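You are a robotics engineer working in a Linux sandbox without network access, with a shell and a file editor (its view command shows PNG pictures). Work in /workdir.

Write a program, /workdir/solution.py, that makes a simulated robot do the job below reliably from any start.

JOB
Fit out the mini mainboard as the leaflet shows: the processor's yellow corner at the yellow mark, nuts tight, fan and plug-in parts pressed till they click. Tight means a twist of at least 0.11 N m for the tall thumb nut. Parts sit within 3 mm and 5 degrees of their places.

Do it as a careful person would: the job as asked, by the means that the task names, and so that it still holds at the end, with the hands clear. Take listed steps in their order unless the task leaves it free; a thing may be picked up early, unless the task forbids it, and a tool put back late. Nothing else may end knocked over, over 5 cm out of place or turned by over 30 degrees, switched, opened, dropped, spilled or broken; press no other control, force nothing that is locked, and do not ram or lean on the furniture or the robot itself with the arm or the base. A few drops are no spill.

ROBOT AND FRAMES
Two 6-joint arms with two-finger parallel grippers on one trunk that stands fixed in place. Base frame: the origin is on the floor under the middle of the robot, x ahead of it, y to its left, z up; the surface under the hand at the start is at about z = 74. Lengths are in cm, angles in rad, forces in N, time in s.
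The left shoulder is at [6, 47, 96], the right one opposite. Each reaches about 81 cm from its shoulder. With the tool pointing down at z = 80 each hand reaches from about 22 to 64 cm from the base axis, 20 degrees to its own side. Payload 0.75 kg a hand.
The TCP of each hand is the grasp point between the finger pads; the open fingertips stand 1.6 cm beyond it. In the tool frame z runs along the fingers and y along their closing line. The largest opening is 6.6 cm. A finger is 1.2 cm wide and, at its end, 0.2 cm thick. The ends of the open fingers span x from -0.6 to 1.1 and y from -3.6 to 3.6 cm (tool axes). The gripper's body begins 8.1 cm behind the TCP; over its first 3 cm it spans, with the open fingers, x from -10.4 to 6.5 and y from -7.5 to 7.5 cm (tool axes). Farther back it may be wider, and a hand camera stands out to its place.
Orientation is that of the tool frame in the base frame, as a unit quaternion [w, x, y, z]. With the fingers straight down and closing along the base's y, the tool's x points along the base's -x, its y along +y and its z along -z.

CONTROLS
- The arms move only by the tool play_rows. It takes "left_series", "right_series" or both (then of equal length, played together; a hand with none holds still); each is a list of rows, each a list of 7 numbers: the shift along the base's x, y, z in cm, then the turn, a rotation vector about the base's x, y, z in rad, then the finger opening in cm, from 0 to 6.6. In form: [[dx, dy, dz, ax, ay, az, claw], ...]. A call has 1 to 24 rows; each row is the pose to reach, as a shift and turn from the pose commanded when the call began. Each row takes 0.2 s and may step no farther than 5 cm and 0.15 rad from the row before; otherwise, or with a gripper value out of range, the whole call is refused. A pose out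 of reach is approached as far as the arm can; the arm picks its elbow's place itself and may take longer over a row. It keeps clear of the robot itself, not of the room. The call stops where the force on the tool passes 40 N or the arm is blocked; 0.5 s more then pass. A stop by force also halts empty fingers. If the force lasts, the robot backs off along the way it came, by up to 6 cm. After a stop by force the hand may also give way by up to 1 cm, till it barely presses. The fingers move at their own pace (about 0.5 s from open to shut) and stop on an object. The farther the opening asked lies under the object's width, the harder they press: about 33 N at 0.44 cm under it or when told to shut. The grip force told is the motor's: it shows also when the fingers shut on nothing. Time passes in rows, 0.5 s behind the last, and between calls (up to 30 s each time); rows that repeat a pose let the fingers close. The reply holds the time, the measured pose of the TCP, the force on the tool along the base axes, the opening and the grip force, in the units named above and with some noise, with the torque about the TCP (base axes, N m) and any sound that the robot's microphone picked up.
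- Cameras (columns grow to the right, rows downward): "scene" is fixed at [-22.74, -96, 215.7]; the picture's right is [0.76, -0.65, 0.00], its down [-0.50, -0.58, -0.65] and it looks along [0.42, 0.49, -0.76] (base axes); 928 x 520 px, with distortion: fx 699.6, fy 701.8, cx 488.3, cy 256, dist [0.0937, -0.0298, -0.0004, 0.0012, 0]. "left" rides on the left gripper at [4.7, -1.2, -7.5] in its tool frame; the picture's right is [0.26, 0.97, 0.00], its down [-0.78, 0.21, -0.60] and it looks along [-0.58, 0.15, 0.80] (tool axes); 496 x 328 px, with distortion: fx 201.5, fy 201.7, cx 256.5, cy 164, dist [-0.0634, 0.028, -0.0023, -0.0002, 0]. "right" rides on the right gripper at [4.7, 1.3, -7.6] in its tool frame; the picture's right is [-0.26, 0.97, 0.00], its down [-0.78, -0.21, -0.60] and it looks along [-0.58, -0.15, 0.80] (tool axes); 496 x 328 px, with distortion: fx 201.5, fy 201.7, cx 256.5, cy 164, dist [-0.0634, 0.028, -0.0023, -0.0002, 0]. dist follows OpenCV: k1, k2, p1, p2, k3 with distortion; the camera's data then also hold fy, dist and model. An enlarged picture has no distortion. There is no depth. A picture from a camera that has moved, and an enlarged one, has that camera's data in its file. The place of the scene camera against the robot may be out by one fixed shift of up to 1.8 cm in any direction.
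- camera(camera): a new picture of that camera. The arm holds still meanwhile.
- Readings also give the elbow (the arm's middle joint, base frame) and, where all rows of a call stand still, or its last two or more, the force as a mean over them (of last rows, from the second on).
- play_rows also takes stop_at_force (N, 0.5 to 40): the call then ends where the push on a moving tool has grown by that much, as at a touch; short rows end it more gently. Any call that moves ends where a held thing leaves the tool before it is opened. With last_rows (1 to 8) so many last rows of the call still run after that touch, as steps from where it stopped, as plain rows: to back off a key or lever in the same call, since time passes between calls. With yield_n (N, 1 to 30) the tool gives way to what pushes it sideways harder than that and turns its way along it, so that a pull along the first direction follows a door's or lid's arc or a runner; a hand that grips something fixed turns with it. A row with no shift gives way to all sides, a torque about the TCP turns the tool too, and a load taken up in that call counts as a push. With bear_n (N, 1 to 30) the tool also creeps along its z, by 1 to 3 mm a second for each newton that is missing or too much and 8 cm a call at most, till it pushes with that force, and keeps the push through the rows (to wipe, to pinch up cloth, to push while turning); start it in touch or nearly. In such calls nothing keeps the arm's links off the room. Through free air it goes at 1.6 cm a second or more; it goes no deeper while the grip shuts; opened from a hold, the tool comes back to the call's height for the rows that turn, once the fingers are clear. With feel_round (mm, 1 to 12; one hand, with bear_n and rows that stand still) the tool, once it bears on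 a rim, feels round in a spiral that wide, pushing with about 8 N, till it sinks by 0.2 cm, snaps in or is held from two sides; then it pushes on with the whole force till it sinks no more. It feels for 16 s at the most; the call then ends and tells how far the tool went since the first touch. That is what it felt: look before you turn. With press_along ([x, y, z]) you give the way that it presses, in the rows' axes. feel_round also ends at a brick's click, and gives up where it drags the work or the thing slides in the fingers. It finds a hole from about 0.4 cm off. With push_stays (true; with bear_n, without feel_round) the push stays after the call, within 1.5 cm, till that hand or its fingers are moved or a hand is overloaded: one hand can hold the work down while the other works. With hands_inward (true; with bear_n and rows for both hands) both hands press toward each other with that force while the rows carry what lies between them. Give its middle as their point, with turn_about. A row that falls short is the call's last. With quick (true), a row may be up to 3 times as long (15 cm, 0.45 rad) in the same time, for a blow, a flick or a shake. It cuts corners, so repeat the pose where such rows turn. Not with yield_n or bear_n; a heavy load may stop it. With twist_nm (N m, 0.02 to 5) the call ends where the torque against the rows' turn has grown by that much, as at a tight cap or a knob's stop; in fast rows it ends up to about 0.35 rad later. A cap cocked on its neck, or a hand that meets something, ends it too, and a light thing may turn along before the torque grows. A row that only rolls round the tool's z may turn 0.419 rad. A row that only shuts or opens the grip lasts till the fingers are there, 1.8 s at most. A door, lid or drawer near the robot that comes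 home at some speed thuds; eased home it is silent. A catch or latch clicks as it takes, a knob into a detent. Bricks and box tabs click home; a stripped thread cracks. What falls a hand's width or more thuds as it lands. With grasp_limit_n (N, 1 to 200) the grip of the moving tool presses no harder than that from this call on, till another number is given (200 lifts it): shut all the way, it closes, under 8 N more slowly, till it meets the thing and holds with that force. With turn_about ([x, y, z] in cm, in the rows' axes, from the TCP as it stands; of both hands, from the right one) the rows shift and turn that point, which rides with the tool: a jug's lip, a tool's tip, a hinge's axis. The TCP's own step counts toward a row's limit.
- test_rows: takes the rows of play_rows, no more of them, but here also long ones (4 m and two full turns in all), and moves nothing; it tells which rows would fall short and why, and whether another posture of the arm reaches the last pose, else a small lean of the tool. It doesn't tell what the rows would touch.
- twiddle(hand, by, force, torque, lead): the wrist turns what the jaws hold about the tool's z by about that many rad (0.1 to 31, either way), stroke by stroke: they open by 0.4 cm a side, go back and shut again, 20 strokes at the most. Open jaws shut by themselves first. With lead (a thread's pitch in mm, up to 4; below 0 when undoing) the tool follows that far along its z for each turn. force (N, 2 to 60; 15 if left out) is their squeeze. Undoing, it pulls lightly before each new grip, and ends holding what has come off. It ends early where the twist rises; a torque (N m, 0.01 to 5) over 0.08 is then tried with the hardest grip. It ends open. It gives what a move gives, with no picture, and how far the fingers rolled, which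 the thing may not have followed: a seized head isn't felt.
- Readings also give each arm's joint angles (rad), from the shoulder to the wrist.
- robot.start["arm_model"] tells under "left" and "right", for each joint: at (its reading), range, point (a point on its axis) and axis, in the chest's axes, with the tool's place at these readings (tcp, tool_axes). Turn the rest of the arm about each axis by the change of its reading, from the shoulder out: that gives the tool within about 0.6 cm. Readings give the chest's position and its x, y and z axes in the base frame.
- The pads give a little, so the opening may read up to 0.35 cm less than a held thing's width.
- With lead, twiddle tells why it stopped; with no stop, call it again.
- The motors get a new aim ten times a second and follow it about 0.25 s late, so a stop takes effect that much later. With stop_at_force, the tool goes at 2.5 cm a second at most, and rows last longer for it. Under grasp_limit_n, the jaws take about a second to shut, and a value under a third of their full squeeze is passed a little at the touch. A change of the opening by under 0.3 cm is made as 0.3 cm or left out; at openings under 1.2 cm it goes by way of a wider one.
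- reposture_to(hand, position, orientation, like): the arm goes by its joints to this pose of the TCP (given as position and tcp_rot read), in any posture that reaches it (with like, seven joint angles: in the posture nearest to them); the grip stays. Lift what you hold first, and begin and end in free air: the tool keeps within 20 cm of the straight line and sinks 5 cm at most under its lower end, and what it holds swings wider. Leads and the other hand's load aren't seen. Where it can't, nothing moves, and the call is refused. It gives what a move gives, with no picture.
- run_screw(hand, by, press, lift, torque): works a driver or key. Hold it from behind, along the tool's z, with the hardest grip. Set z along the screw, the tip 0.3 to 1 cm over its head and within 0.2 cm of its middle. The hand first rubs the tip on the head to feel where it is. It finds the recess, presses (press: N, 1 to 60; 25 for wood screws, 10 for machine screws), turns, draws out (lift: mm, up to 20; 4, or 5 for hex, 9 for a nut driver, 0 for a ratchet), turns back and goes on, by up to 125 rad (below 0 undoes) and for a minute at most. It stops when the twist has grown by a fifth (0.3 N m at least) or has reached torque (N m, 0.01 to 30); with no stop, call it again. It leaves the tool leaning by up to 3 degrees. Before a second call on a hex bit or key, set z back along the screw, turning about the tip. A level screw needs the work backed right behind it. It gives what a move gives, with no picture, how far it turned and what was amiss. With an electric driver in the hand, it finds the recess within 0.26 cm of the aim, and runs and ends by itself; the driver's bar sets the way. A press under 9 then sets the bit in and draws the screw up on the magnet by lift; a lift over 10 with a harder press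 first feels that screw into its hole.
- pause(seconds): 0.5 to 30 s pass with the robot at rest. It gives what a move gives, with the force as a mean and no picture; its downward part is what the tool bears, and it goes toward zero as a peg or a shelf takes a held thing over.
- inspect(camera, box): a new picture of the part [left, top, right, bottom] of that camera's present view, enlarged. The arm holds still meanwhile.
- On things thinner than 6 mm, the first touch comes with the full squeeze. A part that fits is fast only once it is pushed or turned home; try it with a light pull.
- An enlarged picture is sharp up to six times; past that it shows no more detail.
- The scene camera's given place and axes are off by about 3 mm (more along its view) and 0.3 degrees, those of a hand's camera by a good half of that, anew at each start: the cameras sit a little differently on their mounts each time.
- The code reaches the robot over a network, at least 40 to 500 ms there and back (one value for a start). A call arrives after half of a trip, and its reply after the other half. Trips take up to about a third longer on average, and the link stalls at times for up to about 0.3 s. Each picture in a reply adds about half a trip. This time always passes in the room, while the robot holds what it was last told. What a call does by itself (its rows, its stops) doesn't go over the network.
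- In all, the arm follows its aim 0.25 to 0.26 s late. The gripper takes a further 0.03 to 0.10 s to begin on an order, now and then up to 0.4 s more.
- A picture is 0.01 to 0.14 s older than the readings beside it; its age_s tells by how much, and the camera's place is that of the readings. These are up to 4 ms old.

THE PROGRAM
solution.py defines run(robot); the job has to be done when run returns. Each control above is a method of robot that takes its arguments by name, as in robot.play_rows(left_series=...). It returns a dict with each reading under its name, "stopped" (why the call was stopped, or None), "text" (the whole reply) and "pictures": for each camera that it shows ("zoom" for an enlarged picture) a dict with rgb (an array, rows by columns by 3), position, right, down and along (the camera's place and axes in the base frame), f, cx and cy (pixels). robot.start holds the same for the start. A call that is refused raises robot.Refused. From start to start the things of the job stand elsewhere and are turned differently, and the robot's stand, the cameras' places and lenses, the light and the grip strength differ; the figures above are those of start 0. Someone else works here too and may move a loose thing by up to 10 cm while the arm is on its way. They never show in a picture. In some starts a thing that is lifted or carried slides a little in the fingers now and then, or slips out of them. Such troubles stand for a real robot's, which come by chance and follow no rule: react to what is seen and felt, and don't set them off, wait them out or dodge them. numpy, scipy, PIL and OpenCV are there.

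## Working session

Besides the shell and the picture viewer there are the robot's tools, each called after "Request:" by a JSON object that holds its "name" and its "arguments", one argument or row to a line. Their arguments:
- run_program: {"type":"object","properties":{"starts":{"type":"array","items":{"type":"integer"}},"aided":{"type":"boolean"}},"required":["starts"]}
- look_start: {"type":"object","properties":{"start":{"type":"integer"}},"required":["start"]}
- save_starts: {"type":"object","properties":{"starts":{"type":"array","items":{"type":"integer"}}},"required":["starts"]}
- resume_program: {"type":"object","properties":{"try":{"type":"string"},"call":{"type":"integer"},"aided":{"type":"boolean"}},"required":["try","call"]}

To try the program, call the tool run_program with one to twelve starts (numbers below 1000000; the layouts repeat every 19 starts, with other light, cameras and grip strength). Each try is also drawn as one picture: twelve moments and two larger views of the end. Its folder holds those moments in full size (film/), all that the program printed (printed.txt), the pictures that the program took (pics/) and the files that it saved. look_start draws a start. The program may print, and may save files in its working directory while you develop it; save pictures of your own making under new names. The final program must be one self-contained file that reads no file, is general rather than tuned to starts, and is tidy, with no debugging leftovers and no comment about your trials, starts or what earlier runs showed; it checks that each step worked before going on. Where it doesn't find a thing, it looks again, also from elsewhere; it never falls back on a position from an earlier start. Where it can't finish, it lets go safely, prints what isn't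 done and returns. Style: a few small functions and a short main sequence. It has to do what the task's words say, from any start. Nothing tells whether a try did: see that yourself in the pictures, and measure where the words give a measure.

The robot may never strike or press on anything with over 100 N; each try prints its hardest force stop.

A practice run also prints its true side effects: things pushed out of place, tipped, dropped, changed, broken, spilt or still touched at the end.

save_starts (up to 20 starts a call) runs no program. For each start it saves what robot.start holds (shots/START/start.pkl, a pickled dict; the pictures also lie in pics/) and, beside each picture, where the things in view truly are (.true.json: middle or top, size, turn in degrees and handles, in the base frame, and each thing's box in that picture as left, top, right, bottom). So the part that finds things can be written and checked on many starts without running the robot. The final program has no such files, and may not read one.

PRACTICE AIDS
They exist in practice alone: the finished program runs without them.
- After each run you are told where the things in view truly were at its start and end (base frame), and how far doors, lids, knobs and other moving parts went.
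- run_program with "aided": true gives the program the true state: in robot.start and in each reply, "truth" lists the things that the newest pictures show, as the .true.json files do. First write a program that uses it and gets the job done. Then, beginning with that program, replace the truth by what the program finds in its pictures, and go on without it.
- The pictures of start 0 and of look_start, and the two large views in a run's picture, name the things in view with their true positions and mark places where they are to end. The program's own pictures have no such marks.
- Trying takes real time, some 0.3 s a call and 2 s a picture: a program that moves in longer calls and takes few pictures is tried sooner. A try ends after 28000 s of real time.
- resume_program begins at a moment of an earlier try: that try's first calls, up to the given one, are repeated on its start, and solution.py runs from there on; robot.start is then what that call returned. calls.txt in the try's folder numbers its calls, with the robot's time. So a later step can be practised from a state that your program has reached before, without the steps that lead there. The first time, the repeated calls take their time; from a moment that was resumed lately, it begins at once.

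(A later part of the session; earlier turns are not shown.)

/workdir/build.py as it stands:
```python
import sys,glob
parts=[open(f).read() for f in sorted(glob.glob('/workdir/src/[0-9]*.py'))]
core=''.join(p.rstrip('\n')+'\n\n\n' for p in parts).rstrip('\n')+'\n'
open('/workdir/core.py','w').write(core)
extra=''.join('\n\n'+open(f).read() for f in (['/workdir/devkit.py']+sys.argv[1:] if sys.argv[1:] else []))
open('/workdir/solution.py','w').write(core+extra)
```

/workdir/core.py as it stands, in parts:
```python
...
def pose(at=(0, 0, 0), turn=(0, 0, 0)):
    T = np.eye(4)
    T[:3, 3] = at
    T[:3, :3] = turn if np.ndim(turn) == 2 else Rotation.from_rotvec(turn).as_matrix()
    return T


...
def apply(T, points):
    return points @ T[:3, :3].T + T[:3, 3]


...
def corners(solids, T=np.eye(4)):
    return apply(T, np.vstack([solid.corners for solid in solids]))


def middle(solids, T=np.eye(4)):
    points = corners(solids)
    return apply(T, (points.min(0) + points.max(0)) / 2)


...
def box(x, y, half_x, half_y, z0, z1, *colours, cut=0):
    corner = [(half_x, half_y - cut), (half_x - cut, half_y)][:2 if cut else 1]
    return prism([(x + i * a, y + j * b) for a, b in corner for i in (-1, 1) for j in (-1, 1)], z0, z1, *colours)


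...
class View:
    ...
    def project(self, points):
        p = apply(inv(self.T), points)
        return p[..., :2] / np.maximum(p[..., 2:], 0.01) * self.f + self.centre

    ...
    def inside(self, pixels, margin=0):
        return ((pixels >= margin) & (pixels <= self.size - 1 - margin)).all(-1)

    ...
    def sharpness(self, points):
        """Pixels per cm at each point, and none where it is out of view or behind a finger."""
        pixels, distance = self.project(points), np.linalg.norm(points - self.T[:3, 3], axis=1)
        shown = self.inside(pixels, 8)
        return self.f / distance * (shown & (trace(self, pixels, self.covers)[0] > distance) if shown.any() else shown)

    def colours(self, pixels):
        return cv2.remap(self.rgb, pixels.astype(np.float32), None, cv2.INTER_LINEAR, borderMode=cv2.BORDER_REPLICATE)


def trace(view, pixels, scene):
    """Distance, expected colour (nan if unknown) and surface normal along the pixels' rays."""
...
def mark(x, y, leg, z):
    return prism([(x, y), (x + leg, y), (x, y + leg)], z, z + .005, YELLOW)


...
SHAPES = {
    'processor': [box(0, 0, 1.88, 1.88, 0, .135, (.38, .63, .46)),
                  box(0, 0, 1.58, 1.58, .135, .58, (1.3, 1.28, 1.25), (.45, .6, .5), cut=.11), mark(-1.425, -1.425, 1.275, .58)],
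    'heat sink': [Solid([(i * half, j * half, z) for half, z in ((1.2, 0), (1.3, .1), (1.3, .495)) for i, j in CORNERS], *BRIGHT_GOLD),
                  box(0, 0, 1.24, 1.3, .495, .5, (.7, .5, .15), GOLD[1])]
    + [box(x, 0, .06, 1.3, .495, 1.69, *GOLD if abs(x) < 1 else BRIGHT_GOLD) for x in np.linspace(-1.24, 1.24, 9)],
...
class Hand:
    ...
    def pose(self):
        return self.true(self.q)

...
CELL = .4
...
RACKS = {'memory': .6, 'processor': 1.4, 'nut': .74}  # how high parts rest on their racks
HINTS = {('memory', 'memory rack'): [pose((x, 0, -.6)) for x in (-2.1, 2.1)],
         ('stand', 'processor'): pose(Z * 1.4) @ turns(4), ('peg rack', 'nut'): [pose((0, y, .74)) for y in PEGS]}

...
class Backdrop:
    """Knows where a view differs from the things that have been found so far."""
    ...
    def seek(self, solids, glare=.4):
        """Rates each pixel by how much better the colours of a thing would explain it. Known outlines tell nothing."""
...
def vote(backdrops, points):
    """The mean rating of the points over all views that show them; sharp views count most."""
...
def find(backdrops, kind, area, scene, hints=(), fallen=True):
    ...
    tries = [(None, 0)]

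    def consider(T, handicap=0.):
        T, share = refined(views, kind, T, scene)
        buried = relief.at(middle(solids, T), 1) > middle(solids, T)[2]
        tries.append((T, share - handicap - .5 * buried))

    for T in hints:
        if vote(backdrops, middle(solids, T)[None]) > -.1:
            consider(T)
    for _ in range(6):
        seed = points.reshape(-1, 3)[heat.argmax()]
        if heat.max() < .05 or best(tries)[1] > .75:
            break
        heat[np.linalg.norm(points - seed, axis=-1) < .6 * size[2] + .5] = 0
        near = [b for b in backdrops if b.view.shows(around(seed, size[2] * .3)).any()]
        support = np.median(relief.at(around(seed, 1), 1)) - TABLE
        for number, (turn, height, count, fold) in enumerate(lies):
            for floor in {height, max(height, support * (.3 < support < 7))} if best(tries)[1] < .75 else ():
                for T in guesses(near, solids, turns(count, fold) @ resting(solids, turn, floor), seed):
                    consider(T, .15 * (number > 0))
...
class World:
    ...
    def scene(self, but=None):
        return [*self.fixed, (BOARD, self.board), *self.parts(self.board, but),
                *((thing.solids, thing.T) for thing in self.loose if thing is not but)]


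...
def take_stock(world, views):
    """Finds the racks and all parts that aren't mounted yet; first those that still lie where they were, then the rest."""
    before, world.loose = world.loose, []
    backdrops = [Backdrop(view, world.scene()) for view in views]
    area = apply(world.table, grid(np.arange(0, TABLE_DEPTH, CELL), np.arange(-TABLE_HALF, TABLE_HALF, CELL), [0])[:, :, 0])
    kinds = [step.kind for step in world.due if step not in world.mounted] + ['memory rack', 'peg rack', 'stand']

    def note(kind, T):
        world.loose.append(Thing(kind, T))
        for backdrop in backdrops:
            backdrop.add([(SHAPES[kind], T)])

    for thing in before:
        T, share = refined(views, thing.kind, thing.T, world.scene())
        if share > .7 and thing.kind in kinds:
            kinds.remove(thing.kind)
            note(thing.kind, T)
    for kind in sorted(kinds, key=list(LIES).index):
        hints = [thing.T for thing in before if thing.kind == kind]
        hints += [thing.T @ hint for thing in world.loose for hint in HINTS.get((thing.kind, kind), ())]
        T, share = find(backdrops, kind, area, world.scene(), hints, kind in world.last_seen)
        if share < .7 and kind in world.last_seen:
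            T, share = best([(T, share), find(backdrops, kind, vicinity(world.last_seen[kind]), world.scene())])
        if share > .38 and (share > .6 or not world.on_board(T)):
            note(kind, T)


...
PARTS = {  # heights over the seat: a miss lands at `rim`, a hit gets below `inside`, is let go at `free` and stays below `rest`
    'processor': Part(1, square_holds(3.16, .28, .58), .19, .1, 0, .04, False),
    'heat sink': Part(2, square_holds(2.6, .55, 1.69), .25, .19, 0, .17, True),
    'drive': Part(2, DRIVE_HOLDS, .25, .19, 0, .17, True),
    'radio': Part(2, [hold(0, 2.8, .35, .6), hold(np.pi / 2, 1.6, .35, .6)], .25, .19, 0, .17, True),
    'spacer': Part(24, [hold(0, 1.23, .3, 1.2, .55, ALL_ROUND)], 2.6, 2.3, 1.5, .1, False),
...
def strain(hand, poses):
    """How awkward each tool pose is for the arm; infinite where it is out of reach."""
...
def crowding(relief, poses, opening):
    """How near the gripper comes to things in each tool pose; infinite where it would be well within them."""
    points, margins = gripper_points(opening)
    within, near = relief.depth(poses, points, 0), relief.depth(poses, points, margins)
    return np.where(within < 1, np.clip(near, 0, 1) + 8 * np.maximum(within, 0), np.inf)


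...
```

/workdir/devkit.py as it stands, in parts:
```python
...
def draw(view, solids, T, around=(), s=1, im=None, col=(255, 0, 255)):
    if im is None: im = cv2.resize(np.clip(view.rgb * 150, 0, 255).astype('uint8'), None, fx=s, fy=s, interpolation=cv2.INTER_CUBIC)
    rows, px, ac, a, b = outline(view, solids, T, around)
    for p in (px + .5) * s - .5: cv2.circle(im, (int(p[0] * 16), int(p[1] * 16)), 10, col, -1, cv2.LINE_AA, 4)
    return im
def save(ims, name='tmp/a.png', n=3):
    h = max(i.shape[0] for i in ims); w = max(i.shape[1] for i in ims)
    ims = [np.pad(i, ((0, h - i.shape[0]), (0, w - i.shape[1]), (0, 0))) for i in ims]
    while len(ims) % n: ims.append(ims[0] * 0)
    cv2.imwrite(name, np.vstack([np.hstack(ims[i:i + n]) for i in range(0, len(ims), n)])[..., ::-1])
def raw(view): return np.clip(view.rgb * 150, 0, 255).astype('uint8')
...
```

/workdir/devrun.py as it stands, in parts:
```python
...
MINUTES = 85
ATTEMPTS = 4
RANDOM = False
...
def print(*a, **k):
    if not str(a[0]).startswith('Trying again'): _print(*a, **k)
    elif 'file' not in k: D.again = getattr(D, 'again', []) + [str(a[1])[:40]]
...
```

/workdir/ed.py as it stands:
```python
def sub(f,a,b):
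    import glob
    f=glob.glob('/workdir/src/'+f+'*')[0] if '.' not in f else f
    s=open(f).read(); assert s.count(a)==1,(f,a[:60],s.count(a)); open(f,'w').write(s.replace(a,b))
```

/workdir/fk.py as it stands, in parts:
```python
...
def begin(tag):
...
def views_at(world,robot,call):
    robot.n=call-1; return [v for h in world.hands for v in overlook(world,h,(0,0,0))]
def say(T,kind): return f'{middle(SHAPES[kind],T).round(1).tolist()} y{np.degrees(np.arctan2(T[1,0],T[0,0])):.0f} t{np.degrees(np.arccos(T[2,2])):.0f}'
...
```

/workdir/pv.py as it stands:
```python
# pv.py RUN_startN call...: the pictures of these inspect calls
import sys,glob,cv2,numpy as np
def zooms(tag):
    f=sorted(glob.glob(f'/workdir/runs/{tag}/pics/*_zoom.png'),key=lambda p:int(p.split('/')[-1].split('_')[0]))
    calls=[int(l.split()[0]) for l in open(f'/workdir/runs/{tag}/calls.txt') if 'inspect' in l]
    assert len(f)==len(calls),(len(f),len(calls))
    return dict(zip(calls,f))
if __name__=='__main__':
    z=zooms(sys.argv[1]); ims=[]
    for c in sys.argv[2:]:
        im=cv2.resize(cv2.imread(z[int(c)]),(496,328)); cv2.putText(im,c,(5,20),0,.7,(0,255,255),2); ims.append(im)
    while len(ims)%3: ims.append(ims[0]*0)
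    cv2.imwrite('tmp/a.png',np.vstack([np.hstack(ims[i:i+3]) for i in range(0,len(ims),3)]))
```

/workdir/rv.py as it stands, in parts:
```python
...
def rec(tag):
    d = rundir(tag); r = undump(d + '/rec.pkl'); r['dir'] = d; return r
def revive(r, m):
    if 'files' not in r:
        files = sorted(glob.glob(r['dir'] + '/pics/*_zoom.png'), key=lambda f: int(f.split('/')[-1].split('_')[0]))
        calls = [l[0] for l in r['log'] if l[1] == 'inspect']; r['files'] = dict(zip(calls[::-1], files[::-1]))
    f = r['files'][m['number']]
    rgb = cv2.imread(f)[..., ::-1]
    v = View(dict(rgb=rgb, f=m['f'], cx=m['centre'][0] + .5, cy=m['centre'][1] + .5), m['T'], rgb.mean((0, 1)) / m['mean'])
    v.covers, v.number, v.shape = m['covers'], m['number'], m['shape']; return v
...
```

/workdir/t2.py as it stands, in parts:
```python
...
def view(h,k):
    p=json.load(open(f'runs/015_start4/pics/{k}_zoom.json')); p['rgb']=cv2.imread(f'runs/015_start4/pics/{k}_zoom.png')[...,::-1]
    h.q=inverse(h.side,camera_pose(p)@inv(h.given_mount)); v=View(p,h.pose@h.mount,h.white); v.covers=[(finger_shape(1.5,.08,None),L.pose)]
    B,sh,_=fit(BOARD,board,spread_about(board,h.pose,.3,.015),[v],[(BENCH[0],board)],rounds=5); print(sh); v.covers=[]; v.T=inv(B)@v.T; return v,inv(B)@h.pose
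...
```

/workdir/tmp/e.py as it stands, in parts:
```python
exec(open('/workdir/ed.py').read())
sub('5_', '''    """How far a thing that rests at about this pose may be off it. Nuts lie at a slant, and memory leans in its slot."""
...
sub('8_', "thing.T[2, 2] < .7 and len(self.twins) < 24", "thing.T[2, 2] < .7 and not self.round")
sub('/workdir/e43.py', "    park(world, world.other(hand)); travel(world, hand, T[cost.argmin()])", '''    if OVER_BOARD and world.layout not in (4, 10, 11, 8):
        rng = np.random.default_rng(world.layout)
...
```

View /workdir/tmp/a.png

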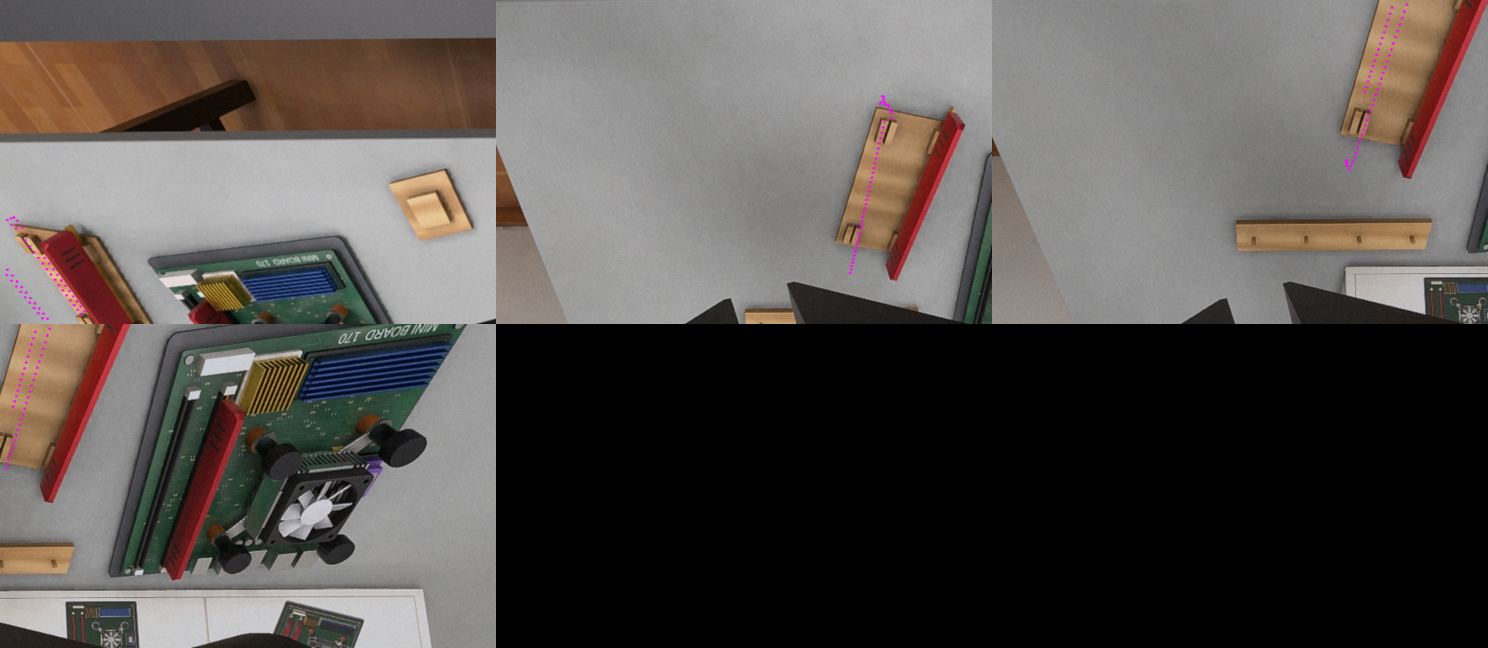

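```bash
cd /workdir; cat > t92.py <<'EOF'
exec(open('/workdir/fk.py').read().split("if __name__")[0])
from multiprocessing import Pool
_refined=refined
def one(a):
    tag,call,left,board=a
    global refined
    w,r=begin(tag); notes=[]
    def refined(views,kind,T,scene):
        T2,s=_refined(views,kind,T,scene); notes.append(f'   {kind} {say(T,kind)} -> {say(T2,kind)} {s:.2f}'); return T2,s
    w.mounted=w.due[:-left]; w.due=w.due[-left:]; w.loose=[t for t in w.loose if t.kind not in PARTS or t.kind in('memory','fan')]; w.board=pose((*board[:2],74),Z*np.radians(board[2]))
    w.last_seen['nut']=np.array([62.6,24,75])
    v=views_at(w,r,call); t0=time.time(); take_stock(w,v)
    print(tag,call,f'{time.time()-t0:.0f}s',[(t.kind,say(t.T,t.kind)) for t in w.loose]); print('\n'.join(n for n in notes if 'nut [' in n and ', -2' in n),flush=True)
    if call==1379:
        rack=[t for t in w.loose if t.kind=='peg rack'][0]; p=np.array([[54.5,-26.8,75.8]]); ims=[]
        for x in sorted(v,key=lambda x:-x.sharpness(p)[0])[:6]:
            c=x.project(p)[0].astype(int); im=np.pad(draw(x,rack.solids,rack.T,s=1),((60,60),(60,60),(0,0)))[c[1]:c[1]+120,c[0]:c[0]+120]; ims.append(cv2.resize(im,None,fx=3,fy=3,interpolation=cv2.INTER_CUBIC))
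        save(ims)
Pool(2).map(one,[('068_start141',1379,4,(45.2,.8,-88)),('068_start141',1439,4,(45.2,.8,-88))],1)
EOF
time python3 t92.py 2>&1 | cut -c1-330
```

```text
068_start141 1439 31s [('memory', '[42.6, -16.3, 76.3] y91 t1'), ('memory', '[42.6, -12.1, 76.2] y91 t1'), ('peg rack', '[56.2, -19.5, 75.0] y1 t0'), ('memory rack', '[42.8, -14.1, 74.4] y91 t1'), ('fan', '[39.0, 24.7, 74.5] y-9 t0'), ('stand', '[35.8, 15.1, 74.7] y10 t0')]

068_start141 1379 31s [('memory', '[42.6, -16.3, 76.3] y91 t1'), ('memory', '[42.6, -12.1, 76.2] y91 t1'), ('peg rack', '[56.2, -19.5, 75.0] y1 t0'), ('memory rack', '[42.8, -14.1, 74.4] y92 t1'), ('fan', '[39.0, 24.7, 74.5] y-9 t0'), ('stand', '[35.8, 15.1, 74.7] y10 t0'), ('nut', '[55.2, -26.4, 76.5] y5 t39')]
   nut [56.3, -26.7, 76.5] y1 t0 -> [56.0, -26.7, 76.4] y1 t6 0.19
   nut [56.2, -21.9, 76.5] y1 t0 -> [56.4, -21.8, 76.5] y1 t5 0.04
   nut [56.0, -26.7, 76.6] y-1 t15 -> [55.2, -25.8, 76.4] y-1 t19 0.38
   nut [56.0, -26.7, 76.6] y1 t8 -> [55.6, -26.8, 76.5] y1 t5 0.20
   nut [56.0, -26.7, 76.6] y3 t17 -> [55.0, -26.7, 76.2] y7 t39 0.52
   nut [56.0, -26.7, 76.6] y1 t21 -> [55.2, -26.4, 76.5] y5 t39 0.70
real	0m36.939s
user	1m12.585s
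sys	0m0.270s
```

View /workdir/tmp/a.png

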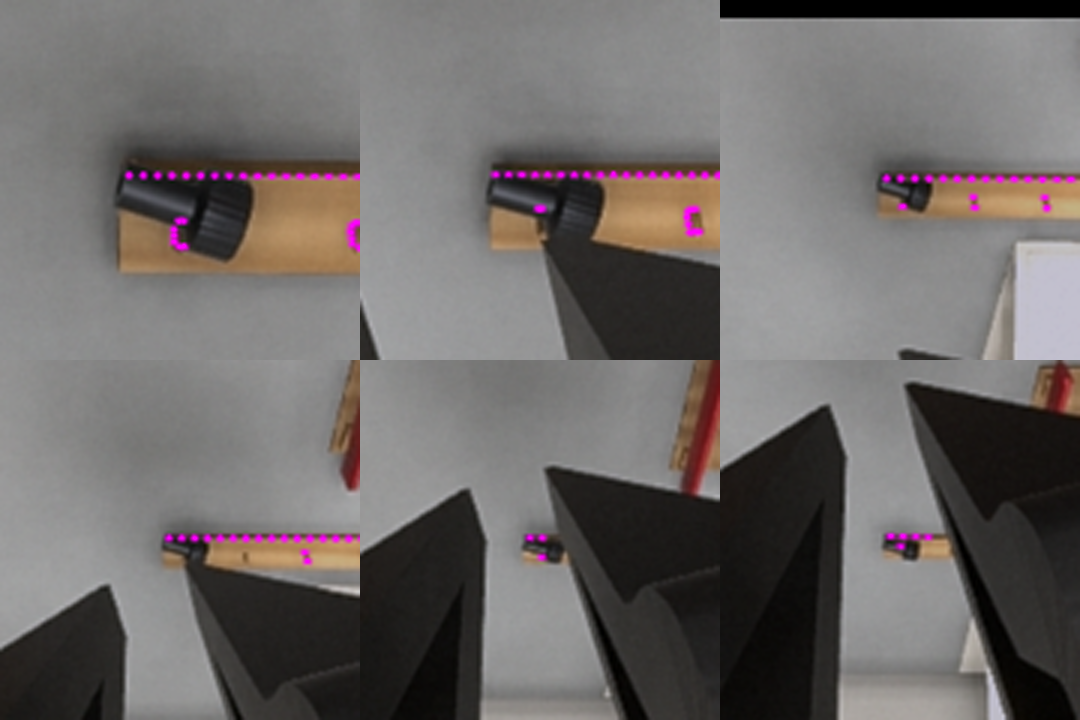

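```bash
cd /workdir; cat > t93.py <<'EOF'
exec(open('/workdir/fk.py').read().split("if __name__")[0])
from multiprocessing import Pool
import inspect as _i
_guesses=guesses
def one(a):
    tag,call,left,board,kind,true=a
    global guesses
    w,r=begin(tag); seeds=[]
    def guesses(b,solids,rests,seed):
        if solids is SHAPES[kind] and not (seeds and np.allclose(seed,seeds[-1][0])):
            f=sys._getframe(1).f_locals; pts=f['points']; h=cv2.GaussianBlur(np.maximum(vote(f['backdrops'], pts), 0), (0, 0), f['size'][1] * .3 / CELL)
            seeds.append((seed,h[np.linalg.norm(pts-seed,axis=-1)<.1].max(),h[np.linalg.norm(pts[...,:2]-true,axis=-1)<1.5].max(initial=0)))
        return _guesses(b,solids,rests,seed)
    if call>61:
        w.mounted=w.due[:-left] if left<16 else []; w.due=w.due[-left:]; w.loose=[t for t in w.loose if t.kind not in PARTS or t.kind!=kind and t.kind in [s.kind for s in w.due]]; w.board=pose((*board[:2],74),Z*np.radians(board[2]))
        w.last_seen[kind]=np.array([*true,75]) if kind!='nut' else np.array([62.6,24,75])
    else: w.loose=[]
    v=views_at(w,r,call); take_stock(w,v)
    print(tag,call,[(t.kind,say(t.T,t.kind)) for t in w.loose if t.kind==kind]); print('\n'.join(f'  {s.round(1)} {h:.2f} true {t:.2f}' for s,h,t in seeds),flush=True)
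Pool(2).map(one,[('068_start141',61,4,0,'nut',(54.5,-26.8)),('068_start141',1439,4,(45.2,.8,-88),'nut',(54.5,-26.8)),('068_start137',134,16,(40.5,2.8,-92),'processor',(38.9,4.4))],1)
EOF
time python3 t93.py 2>&1 | cut -c1-330
```

```text
068_start141 1439 []
  [73.9 24.3 75. ] 0.44 true 0.34
  [66.7 23.9 75. ] 0.44 true 0.34
  [69.5 24.3 75. ] 0.44 true 0.34
  [63.9 23.9 75. ] 0.38 true 0.34
  [71.9 25.9 75. ] 0.37 true 0.34
  [75.5 26.3 75. ] 0.35 true 0.34
  [74.2 24.4 75. ] 0.45 true 0.00
  [71.4 24.4 75. ] 0.44 true 0.00
  [68.6 24.4 75. ] 0.43 true 0.00
  [65.8 24.  75. ] 0.42 true 0.00
  [63. 24. 75.] 0.39 true 0.00
  [73.4 26.8 75. ] 0.23 true 0.00
068_start141 61 [('nut', '[62.7, -36.4, 74.8] y-179 t91'), ('nut', '[41.0, -23.8, 75.0] y-76 t87'), ('nut', '[52.0, -16.5, 74.9] y79 t89'), ('nut', '[62.6, 24.0, 74.9] y-172 t104')]
  [ 63.1 -36.5  75. ] 0.69 true 0.22
  [ 41.5 -24.5  75. ] 0.66 true 0.22
  [ 52.3 -15.7  75. ] 0.64 true 0.22
  [67.5 23.9 75. ] 0.45 true 0.22
  [73.9 24.7 75. ] 0.45 true 0.22
  [71.1 24.3 75. ] 0.44 true 0.22
  [64.7 23.9 75. ] 0.39 true 0.22
  [75.5 26.7 75. ] 0.35 true 0.22
  [61.9 23.9 75. ] 0.32 true 0.22
068_start137 134 []
  [70.4 26.3 74.3] 0.24 true 0.07
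  [67.6 26.3 74.3] 0.22 true 0.07
  [64.8 25.9 74.3] 0.20 true 0.07
  [62.  25.9 74.3] 0.16 true 0.07
  [55.6 25.1 74.3] 0.15 true 0.07
  [59.2 25.5 74.3] 0.12 true 0.07
  [32.5  7.6 75.7] 0.07 true 0.05
  [40.5  4.8 75.7] 0.06 true 0.05
real	1m4.448s
user	2m6.670s
sys	0m0.377s
```

```bash
cd /workdir; cat > t94.py <<'EOF'
exec(open('/workdir/fk.py').read().split("if __name__")[0])
ims=[]
for tag in '068_start141','068_start137','068_start144':
    w,r=begin(tag); v=views_at(w,r,61); print(tag,w.table[:3,3],w.fixed[2][1][:3,3])
    p=apply(w.fixed[2][1],np.array([[5,23,0.]]))
    for x in sorted(v,key=lambda x:-x.sharpness(p)[0])[:5:2]:
        im=raw(x).copy()
        for s,col in ((SHAPES['leaflet'][0],(255,0,255)),):
            for a,b in s.ends:
                q=x.project(apply(w.fixed[2][1],np.linspace(s.corners[a],s.corners[b],60)))
                for c in q[x.inside(q)]: cv2.circle(im,(int(c[0]),int(c[1])),1,col,-1)
        ims.append(im)
save(ims)
EOF
python3 t94.py
```

```text
068_start141 [29.5  1.5 74. ] [59.85  1.73 74.  ]
068_start137 [24.75  1.5  74.  ] [55.13  3.3  74.  ]
068_start144 [25. -3. 74.] [54.89 -2.37 74.  ]
```

View /workdir/tmp/a.png

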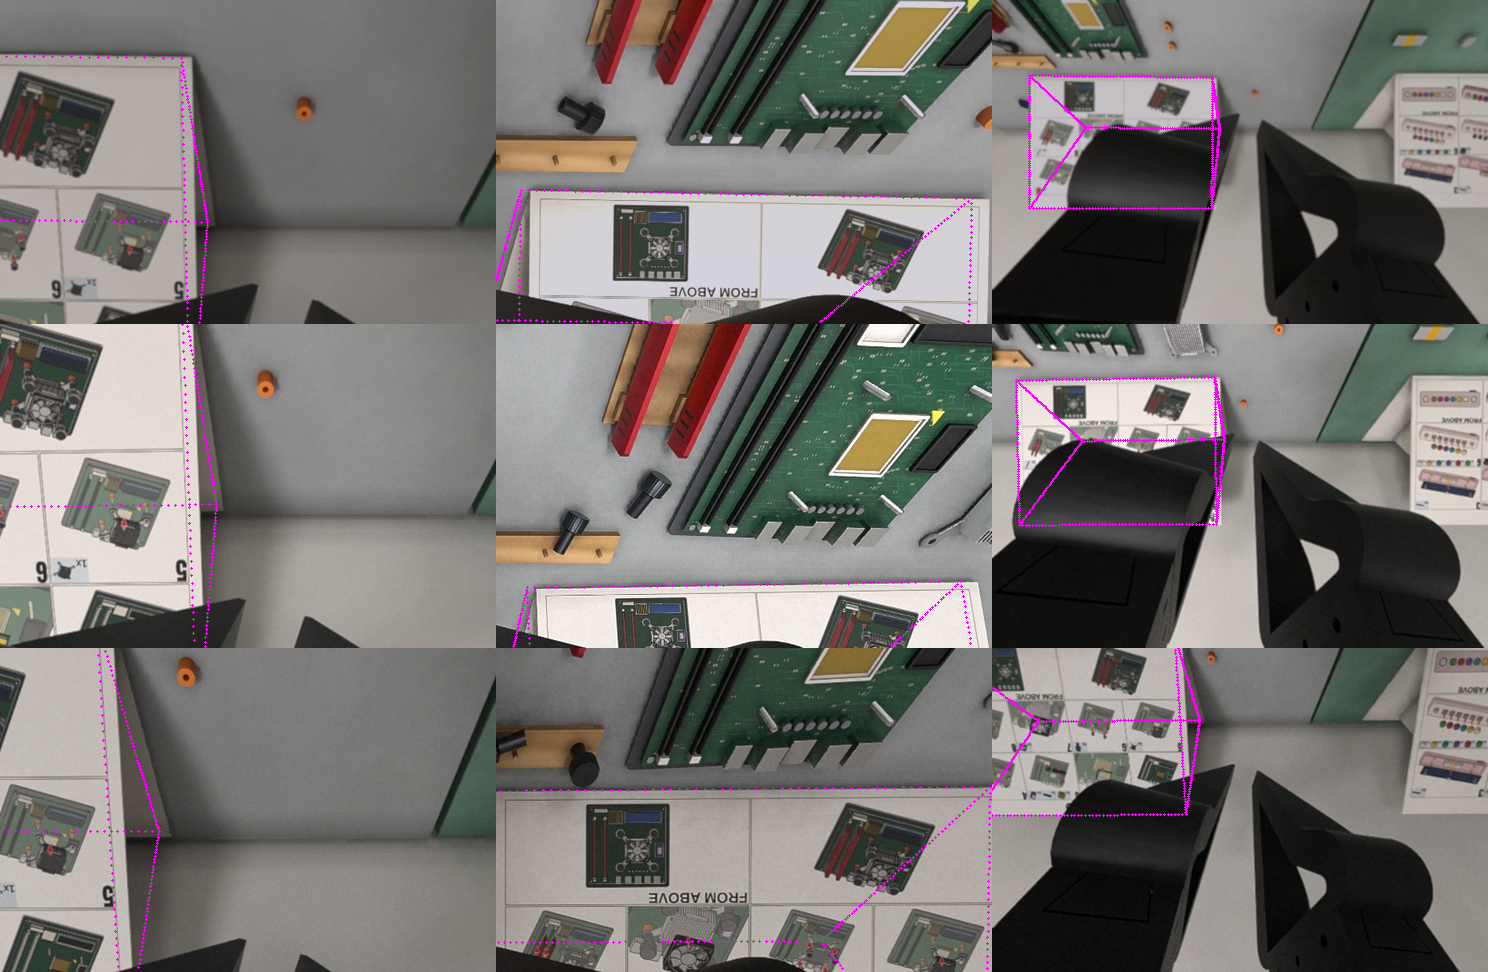

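```bash
cd /workdir; cat > t95.py <<'EOF'
exec(open('/workdir/rv.py').read().split("if __name__")[0])
import inspect as _i
print(_i.getsource(view_of) if 0 else [k for k in globals() if callable(globals()[k]) and getattr(globals()[k],'__code__',None) and globals()[k].__code__.co_filename=='<string>'][-8:])
EOF
cat rv.py | cut -c1-260; cat e43.py | cut -c1-240
```

```text
exec(open('/workdir/core.py').read()); exec(open('/workdir/devkit.py').read())
import glob, json, sys
def rundir(tag): return glob.glob(f'/workdir/runs/*{tag}')[-1] if '/' not in tag else tag
def rec(tag):
    d = rundir(tag); r = undump(d + '/rec.pkl'); r['dir'] = d; return r
def revive(r, m):
    if 'files' not in r:
        files = sorted(glob.glob(r['dir'] + '/pics/*_zoom.png'), key=lambda f: int(f.split('/')[-1].split('_')[0]))
        calls = [l[0] for l in r['log'] if l[1] == 'inspect']; r['files'] = dict(zip(calls[::-1], files[::-1]))
    f = r['files'][m['number']]
    rgb = cv2.imread(f)[..., ::-1]
    v = View(dict(rgb=rgb, f=m['f'], cx=m['centre'][0] + .5, cy=m['centre'][1] + .5), m['T'], rgb.mean((0, 1)) / m['mean'])
    v.covers, v.number, v.shape = m['covers'], m['number'], m['shape']; return v
def show(r, ks, name='tmp/a.png', s=1.5, n=2, T=None):
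    ims = []
    for k in ks:
        f = r['fits'][k]
        for m in f['views']:
            v = revive(r, m); im = draw(v, f['solids'] or v.shape, f['T'] if T is None else T, f['scene'], s)
            cv2.putText(im, f"#{k} {f['who'][0]} {f['kind']} {m['number']} {f['share']:.2f}", (5, 18), 0, .6, (255, 255, 0), 2); ims.append(im)
    save(ims, name, min(n, len(ims)))
exec('def free_mask' + open('/workdir/sv.py').read().split('def free_mask')[1])
def survey_views(r): return [revive(r, m) for m in [f for f in r['fits'] if f['who'][0] == 'furnish'][1]['views']]
if __name__ == '__main__' and len(sys.argv) > 2 and sys.argv[0].endswith('rv.py'):
    show(rec(sys.argv[1]), map(int, sys.argv[2:]))
OVER_BOARD = True; MINUTES = 22; ATTEMPTS = 3
BOARDS = np.array([[45.4,-2.4],[42.7,7.2],[52.6,6],[37.5,-.7],[40.8,2.9],[48.6,-1.4],[42.4,6],[34.7,5.3],[46,1],[47.7,3.3],[35.3,-11.1],[43.3,-4.1],[44.7,-11.4],[40.8,6.1],[43,.4],[53.4,.7],[42.2,-7],[42,7.2],[47,-3.1]])
KINDS = {0:'memory',2:'memory',3:'memory',4:'drive',5:'drive',8:'processor',9:'processor',10:'heat sink',11:'heat sink',12:'radio',13:'spacer',14:'nut',
         1:'radio',6:'memory',7:'drive',15:'heat sink',16:'processor',17:'radio',18:'memory'}
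class Done(Exception): pass
_insert = insert
def insert(world, hand, step, seat):
    if step.kind in ('fan', 'cooler', 'nut'): raise Done()
    return _insert(world, hand, step, seat)
def upset(world, step):
    part = PARTS[step.kind]
    if world.thing_lost: survey(world)
    if step.kind != 'memory' and world.layout in (4, 10, 11, 8): PARTS[step.kind] = part._replace(holds=[h._replace(leans=[-.8, .8]) for h in part.holds if not h.rough])
    _onward = Route.__init__
    def init(s, *a): _onward(s, *a); s.after_grasp = np.zeros_like(s.after_grasp)
    Route.__init__ = init
    try: hand = next((h for h in world.hands if h.held), None) or fetch(world, step)
    finally: PARTS[step.kind] = part; Route.__init__ = _onward
    relief = Relief(world.scene()); rng = np.random.default_rng(1)
    places = free_places(world, relief, Thing('memory', pose()))
    spots = np.unique(np.array([p[:3, 3] for p in places]).round(0), axis=0); spots = spots[(spots[:, 0] > world.table[0, 3] + 6)]
    T = np.array([pose(spots[rng.integers(len(spots))] + Z * 7, R) for R in Rotation.random(6000, rng).as_matrix()])
    cost = strain(hand, T) + crowding(relief, T, 3) + (T @ hand.held.T)[:, 2, 2] * 3 + 9 * (tilt(T) > 1.4)
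    if step.kind == 'memory': cost = strain(hand, T) + crowding(relief, T, 3) + abs(abs((T @ hand.held.T)[:, 2, 0]) - .7) * 5 + abs((T @ hand.held.T)[:, 2, 1]) * 5
    if OVER_BOARD and world.layout not in (4, 10, 11, 8):
        rng = np.random.default_rng(world.layout)
        T = np.array([shifted(upright(apply(world.board, [*rng.uniform(-6, 6, 2), 10]), rng.uniform(-3, 3), rng.uniform(-.4, .4)), 0 * Z) for _ in range(40)])
        cost = strain(hand, T).round(0)
    park(world, world.other(hand)); travel(world, hand, T[cost.argmin()])
    log('DROP', (hand.pose @ hand.held.T)[2].round(2))
    world.lose(hand.held, hand.pose[:3, 3]); hand.held = None; hand.grip(6.6); hand.go(shifted(hand.pose, Z * 6)); park(world, hand); world.thing_lost = True
def run(robot):
    D.robot = robot = Proxy(robot); robot.hook = _call_hook
    try:
        if RESUME:
            robot.n = int(_re.search(r'ck(\d+)', RESUME)[1]); world = undump(RESUME, robot); step = world.due[0]
        else:
            world = World(robot); persist(world, prepare)
            world.layout = layout = np.linalg.norm(BOARDS - truth_of(robot, 'board')[0]['centre'][:2], axis=1).argmin()
            step = next(s for s in world.due if s.kind == KINDS[layout]); world.due.remove(step); world.due.insert(0, step)
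            _persist(world, upset, step)
            if step.kind == 'memory':
                _take = Route.take
                Route.take = lambda s, thing, *a: (lambda c, *rest: (c + 20 * (thing.T[2, 2] > .99), *rest))(*_take(s, thing, *a))
        print(step.kind, persist(world, fit_part, step), step in world.mounted); persist(world, finish)
    except Done: print(step.kind, 'ready')
    except Exception:
        log(_tb.format_exc()[-1500:]); print(_tb.format_exc()[-200:])
    finally:
        log('END cpu', round(_time.process_time())); print('setbacks', getattr(D, 'again', []), 'calls', robot.n, 'min', round((_time.time() - D.t0) / 60)); dump(dict(fits=D.fits, plays=D.plays, log=robot.log, world=D.world), 'rec.pkl')
```

```bash
cd /workdir; cat > t95.py <<'EOF'
# colour of the processor's substrate and of the board, relative to the bench
exec(open('/workdir/rv.py').read().split("if __name__")[0])
A=[];B=[]
for d in sorted(glob.glob('/workdir/runs/063_start*')):
    r=rec(d); a=[];b=[]
    for f in r['fits']:
        if f['kind']=='processor' and f['share']>.7 and f['who'][0] in('fetch','inspect','fit_loose') and len(a)<6:
            v=revive(r,f['views'][-1]); p=apply(f['T'],np.array([(1.75*i,y,.135) for i in(-1,1) for y in(-1,0,1)]+[(y,1.75*i,.135) for i in(-1,1) for y in(-1,0,1)]))
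            px=v.project(p); far,col,_=trace(v,px,[(f['solids'],f['T']),*v.covers]); ok=v.inside(px,2)&(np.abs(far-np.linalg.norm(p-v.T[:3,3],axis=1))<.05)
            if ok.any(): a.append(np.median(v.colours(px[ok][None])[0],0))
        if f['kind']=='board' and f['share']>.7 and len(b)<12:
            v=revive(r,f['views'][-1]); p=apply(f['T'],np.array([(x,y,1.36) for x in(-1,1,2,3) for y in(-3,-2,3,4)]))
            px=v.project(p); far,col,_=trace(v,px,[(f['solids'],f['T']),*v.covers]); ok=v.inside(px,2)&(np.abs(far-np.linalg.norm(p-v.T[:3,3],axis=1))<.05)
            if ok.any(): b.append(np.median(v.colours(px[ok][None])[0],0))
    print(d[-3:],np.median(a,0).round(2),np.median(b,0).round(2),np.std(b,0).round(2))
EOF
python3 t95.py; cat > t96.py <<'EOF'
exec(open('/workdir/fk.py').read().split("if __name__")[0])
w,r=begin('068_start137'); v=views_at(w,r,134)
for x in v:
    p=np.array([[38.9,4.4,76.2],[43,-.5,75.4],[37,-.5,75.4]]); s=x.sharpness(p)
    if s[0]>9:
        Backdrop(x,w.scene()); print(s.round(0),x.colours(x.project(p)[None])[0].round(2).tolist())
EOF
python3 t96.py | cut -c1-250 | sed -E 's/([0-9]\.[0-9]{2})[0-9]+/\1/g'
```

```text
115 [0.33 0.54 0.39] [0.37 0.56 0.45] [0.03 0.04 0.03]
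116 [0.4  0.49 0.4 ] [0.42 0.6  0.48] [0.03 0.04 0.04]
117 [0.28 0.49 0.36] [0.43 0.64 0.51] [0.03 0.06 0.04]
118 [0.3  0.5  0.35] [0.43 0.64 0.5 ] [0.03 0.04 0.03]
120 [0.3  0.54 0.37] [0.43 0.63 0.52] [0.04 0.06 0.05]
121 [0.32 0.52 0.4 ] [0.39 0.56 0.46] [0.05 0.07 0.05]
122 [0.28 0.46 0.33] [0.38 0.53 0.44] [0.04 0.05 0.04]
123 [0.27 0.53 0.36] [0.38 0.54 0.44] [0.05 0.06 0.05]
124 [0.33 0.57 0.4 ] [0.44 0.63 0.51] [0.04 0.04 0.04]
127 [0.33 0.61 0.43] [0.43 0.63 0.49] [0.04 0.06 0.04]
129 [0.49 0.61 0.52] [0.39 0.55 0.43] [0.03 0.06 0.04]
131 [0.35 0.64 0.45] [0.41 0.59 0.48] [0.05 0.08 0.06]
[10.  9.  9.] [[0.44, 0.82, 0.56], [0.37, 0.58, 0.44], [0.33, 0.56, 0.43]]
[10.  9.  9.] [[0.46, 0.86, 0.60], [0.38, 0.61, 0.47], [0.33, 0.56, 0.43]]
[ 9.  9. 10.] [[0.40, 0.83, 0.56], [0.38, 0.61, 0.47], [0.40, 0.62, 0.49]]
[ 9. 10. 10.] [[0.47, 0.88, 0.62], [0.44, 0.66, 0.52], [0.37, 0.61, 0.47]]
```

```bash
cd /workdir; python3 - <<'EOF'
exec(open('/workdir/ed.py').read())
sub('3_', """cut=.11), mark(-1.425, -1.425, 1.275, .58)],""", """cut=.11), mark(-1.425, -1.425, 1.275, .58),
                  box(0, 0, 1.87, 1.87, -.005, 0, (.44, .84, .58))],""")
sub('5_', """HINTS = {('memory', 'memory rack'): [pose((x, 0, -.6)) for x in (-2.1, 2.1)],
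""", """HINTS = {('memory', 'memory'): [pose(X * x) for x in (-4.2, 4.2)],  # where the second kind is likely to be, seen from the first
         ('memory', 'memory rack'): [pose((x, 0, -.6)) for x in (-2.1, 2.1)],
         ('memory rack', 'memory'): [pose((x, 0, .6)) for x in (-2.1, 2.1)],
""")
sub('5_', """    for _ in range(6):
        seed =""", """    for _ in range(16):
        seed =""")
sub('5_', "heat.max() < .05", "heat.max() < .03")
EOF
python3 build.py; cat > t97.py <<'EOF'
exec(open('/workdir/fk.py').read().split("if __name__")[0])
from multiprocessing import Pool
_find=find
def one(a):
    tag,call,left,board,kind,seen=a
    global find
    w,r=begin(tag); notes=[]
    for t in w.loose+w.due: t.solids=SHAPES[t.kind]
    def find(b,k,*a):
        T,s=_find(b,k,*a)
        if k==kind: notes.append(f'{say(T,k) if s else None} {s:.2f}')
        return T,s
    if call>61:
        w.mounted=w.due[:-left] if left<16 else []; w.due=w.due[-left:]; w.loose=[t for t in w.loose if t.kind not in PARTS or t.kind!=kind and t.kind in [s.kind for s in w.due]]; w.board=pose((*board[:2],74),Z*np.radians(board[2]))
        w.last_seen[kind]=np.array([*seen,75])
    else: w.loose=[]
    v=views_at(w,r,call); t0=time.time(); take_stock(w,v)
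    print(tag,call,f'{time.time()-t0:.0f}s',notes,flush=True)
J=[('068_start141',61,4,0,'nut',0),('068_start141',1439,4,(45.2,.8,-88),'nut',(62.6,24)),('068_start144',1408,1,(42.9,-3.3,-84),'memory',(42,-3)),('068_start136',61,0,0,'memory',0)]
P=[('068_start137',c,16,(40.5,2.8,-92),'processor',(38,7)) for c in (134,194,254,318)]
Pool(2).map(one,P+J if len(sys.argv)<2 else P,1)
EOF
time python3 t97.py 2>&1 | grep -v Warn | cut -c1-330
```

```text
068_start137 134 33s ['[39.0, 4.3, 75.8] y-109 t180 0.70']
068_start137 194 46s ['[39.0, 4.3, 75.8] y-110 t180 0.64', '[39.0, 4.3, 75.8] y163 t180 0.67']
068_start137 254 48s ['[38.8, 4.5, 75.8] y172 t180 0.72']
068_start137 318 38s ['[38.8, 4.4, 75.8] y165 t180 0.73']
068_start141 1439 15s ['[55.0, -26.8, 75.7] y89 t88 1.00']
068_start144 1408 15s ['[40.5, -18.8, 76.7] y79 t19 0.40', 'None 0.00']
068_start136 61 38s ['[33.3, -20.4, 76.3] y93 t1 0.90', '[33.3, -20.4, 76.2] y94 t0 0.39']
068_start141 61 85s ['[62.6, -36.4, 74.9] y-179 t91 0.88', '[41.0, -23.8, 75.0] y-76 t87 0.97', '[52.0, -16.5, 74.9] y69 t89 0.91', '[54.9, -26.9, 75.0] y91 t90 0.89']
real	3m1.100s
user	5m57.043s
sys	0m0.673s
```

```bash
cd /workdir; cat > t98.py <<'EOF'
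exec(open('/workdir/fk.py').read().split("if __name__")[0])
tag,call,left,board=('068_start144',1408,1,(42.9,-3.3,-84))
w,r=begin(tag); mem=[t for t in w.loose if t.kind=='memory']
w.mounted=w.due[:-left]; w.due=w.due[-left:]; w.loose=[t for t in w.loose if t.kind not in PARTS]; w.board=pose((*board[:2],74),Z*np.radians(board[2]))
v=views_at(w,r,call); B=[Backdrop(x,w.scene()) for x in v]; T=mem[1].T; S=SHAPES['memory']; ims=[]
for b in B: b.seek(S)
p=middle(S,T)[None]; print('vote',vote(B,p),refined(v,'memory',T,w.scene())[1])
for b in B:
    if b.view.sharpness(p)[0]>7:
        px=b.view.project(p); c,rw=np.rint(px[0]/3).astype(int); k=rw*b.shape[1]+c; print(b.view.place,b.view.sharpness(p).round(0),b.seen[k].round(2),b.expected[k],b.gain[k])
        g=cv2.resize(np.nan_to_num(b.gain.reshape(b.shape),nan=-.5),tuple(b.view.size),interpolation=0); im=raw(b.view).copy(); cv2.circle(im,tuple(px[0].astype(int)),4,(0,255,255),1)
        ims+=[im,np.repeat(np.clip((g+.5)*200,0,255).astype('uint8')[...,None],3,2)]
save(ims[:8],n=2)
EOF
python3 t98.py
```

```text
vote [-0.03] 0.9214565944358827
(np.float64(13.0), np.float64(30.0), np.float64(115.0)) [7.] [0.55 0.13 0.15] [0.92 0.72 0.5 ] 0.7170477025589543
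(np.float64(20.0), np.float64(30.0), np.float64(115.0)) [8.] [0.53 0.12 0.14] [0.92 0.72 0.5 ] 0.6791995626584882
(np.float64(13.0), np.float64(-30.0), np.float64(115.0)) [10.] [0.81 0.17 0.15] [0.92 0.72 0.5 ] -0.17421458497727338
(np.float64(13.0), np.float64(-30.0), np.float64(115.0)) [10.] [0.7  0.15 0.13] [nan nan nan] nan
(np.float64(20.0), np.float64(-30.0), np.float64(114.0)) [11.] [0.74 0.16 0.13] [0.92 0.72 0.5 ] -0.12847253821389037
(np.float64(20.0), np.float64(-30.0), np.float64(114.0)) [11.] [0.68 0.14 0.11] [0.92 0.72 0.5 ] 0.012448735228063668
(np.float64(25.0), np.float64(-30.0), np.float64(114.0)) [12.] [0.81 0.17 0.15] [0.92 0.72 0.5 ] -0.23314681373325252
(np.float64(25.0), np.float64(-30.0), np.float64(114.0)) [12.] [0.79 0.17 0.15] [0.92 0.72 0.5 ] -0.05932267470215502
```

View /workdir/tmp/a.png

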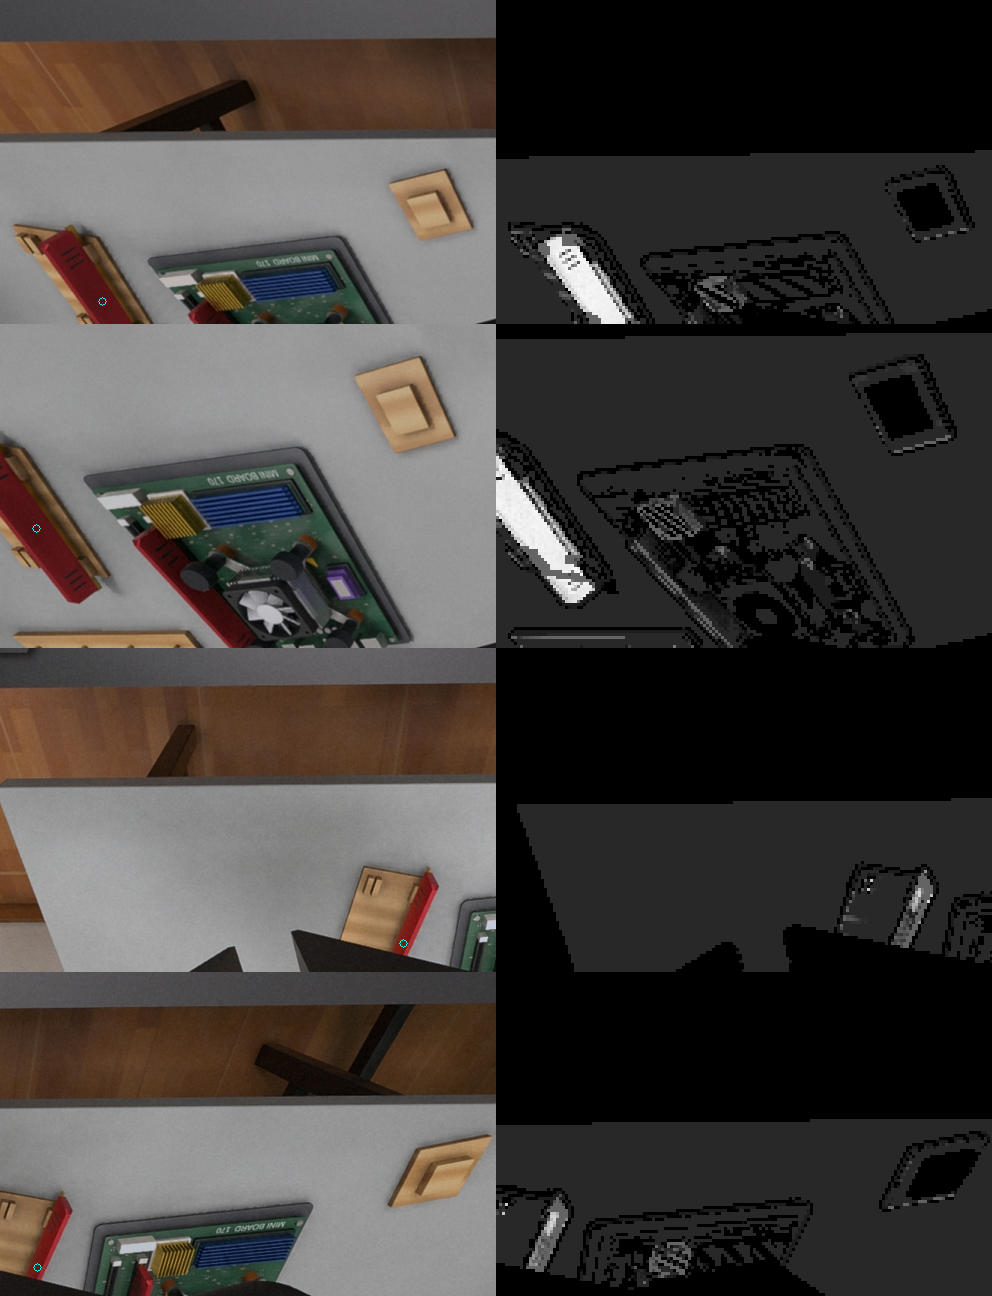

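```bash
cd /workdir; python3 - <<'EOF'
exec(open('/workdir/ed.py').read())
sub('5_', """        if vote(backdrops, middle(solids, T)[None]) > -.1:
            consider(T)
""", """        consider(T)
""")
sub('5_', "share - handicap - .5 * buried", "share - handicap - .7 * buried")
EOF
python3 build.py; sed -i 's/Pool(2).map(one,P+J if len(sys.argv)<2 else P,1)/Pool(2).map(one,J[2:]+[("068_start144",61,0,0,"memory",0),("068_start137",61,0,0,"memory",0)],1)/' t97.py; time python3 t97.py 2>&1 | grep -v Warn | cut -c1-330
```

```text
068_start144 1408 15s ['[40.9, -18.8, 76.7] y80 t18 0.47', 'None 0.00']
068_start136 61 39s ['[33.3, -20.4, 76.3] y93 t1 0.90', '[33.1, -16.2, 76.2] y93 t0 0.81']
068_start144 61 48s ['[37.2, -22.6, 76.2] y80 t0 0.81', '[38.0, -18.4, 76.2] y79 t1 0.78']
068_start137 61 41s ['[35.2, -14.1, 76.3] y88 t1 1.00', '[35.4, -9.8, 76.2] y88 t0 0.96']
real	1m29.664s
user	2m52.686s
sys	0m0.576s
```

```bash
cd /workdir; python3 - <<'EOF'
exec(open('/workdir/ed.py').read())
sub('7_', "for thing in world.loose for hint in HINTS", "for thing in world.loose + before for hint in HINTS")
EOF
python3 build.py; sed -i 's/J\[2:\]+.*,1)$/J[1:3],1)/' t97.py; tail -1 t97.py; time python3 t97.py 2>&1 | grep -v Warn | cut -c1-330
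```

```text
Pool(2).map(one,J[1:3],1)
068_start144 1408 5s ['[37.8, -18.6, 76.2] y79 t1 0.80']
068_start141 1439 12s ['[55.6, -26.8, 75.0] y92 t90 0.97']
real	0m17.466s
user	0m32.260s
sys	0m0.264s
```

```bash
cd /workdir; cp -r src src_069; python3 - <<'EOF'
s=open('/workdir/e43.py').read()
s=s.replace(s[s.index("KINDS ="):s.index("class Done")],"KINDS = {k: ('processor','processor','drive','processor','heat sink','processor','drive','processor','radio','processor','drive','heat sink')[k % 12] for k in range(19)}\n")
s=s.replace("if step.kind != 'memory' and world.layout in (4, 10, 11, 8):","if True:")
s=s.replace(s[s.index("    places = free_places"):s.index("    cost = strain(hand, T) + crowding(relief, T, 3) + (T @")],
"    rng = np.random.default_rng(world.layout); spot = apply(world.board, np.array([*rng.uniform(-5, 3, 2), 8.5]))\n    T = np.array([pose(spot, R) for R in Rotation.random(6000, rng).as_matrix()])\n")
s=s.replace("OVER_BOARD = True; MINUTES = 22","OVER_BOARD = False; MINUTES = 24").replace("ATTEMPTS = 3","ATTEMPTS = 4")
open('/workdir/e45.py','w').write(s)
EOF
python3 build.py devrun.py e45.py; cp core.py tmp/core_069.py; (python3 t82.py 060 063 > tmp/t82.out 2>&1 &)
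```

```text
(no output)
```

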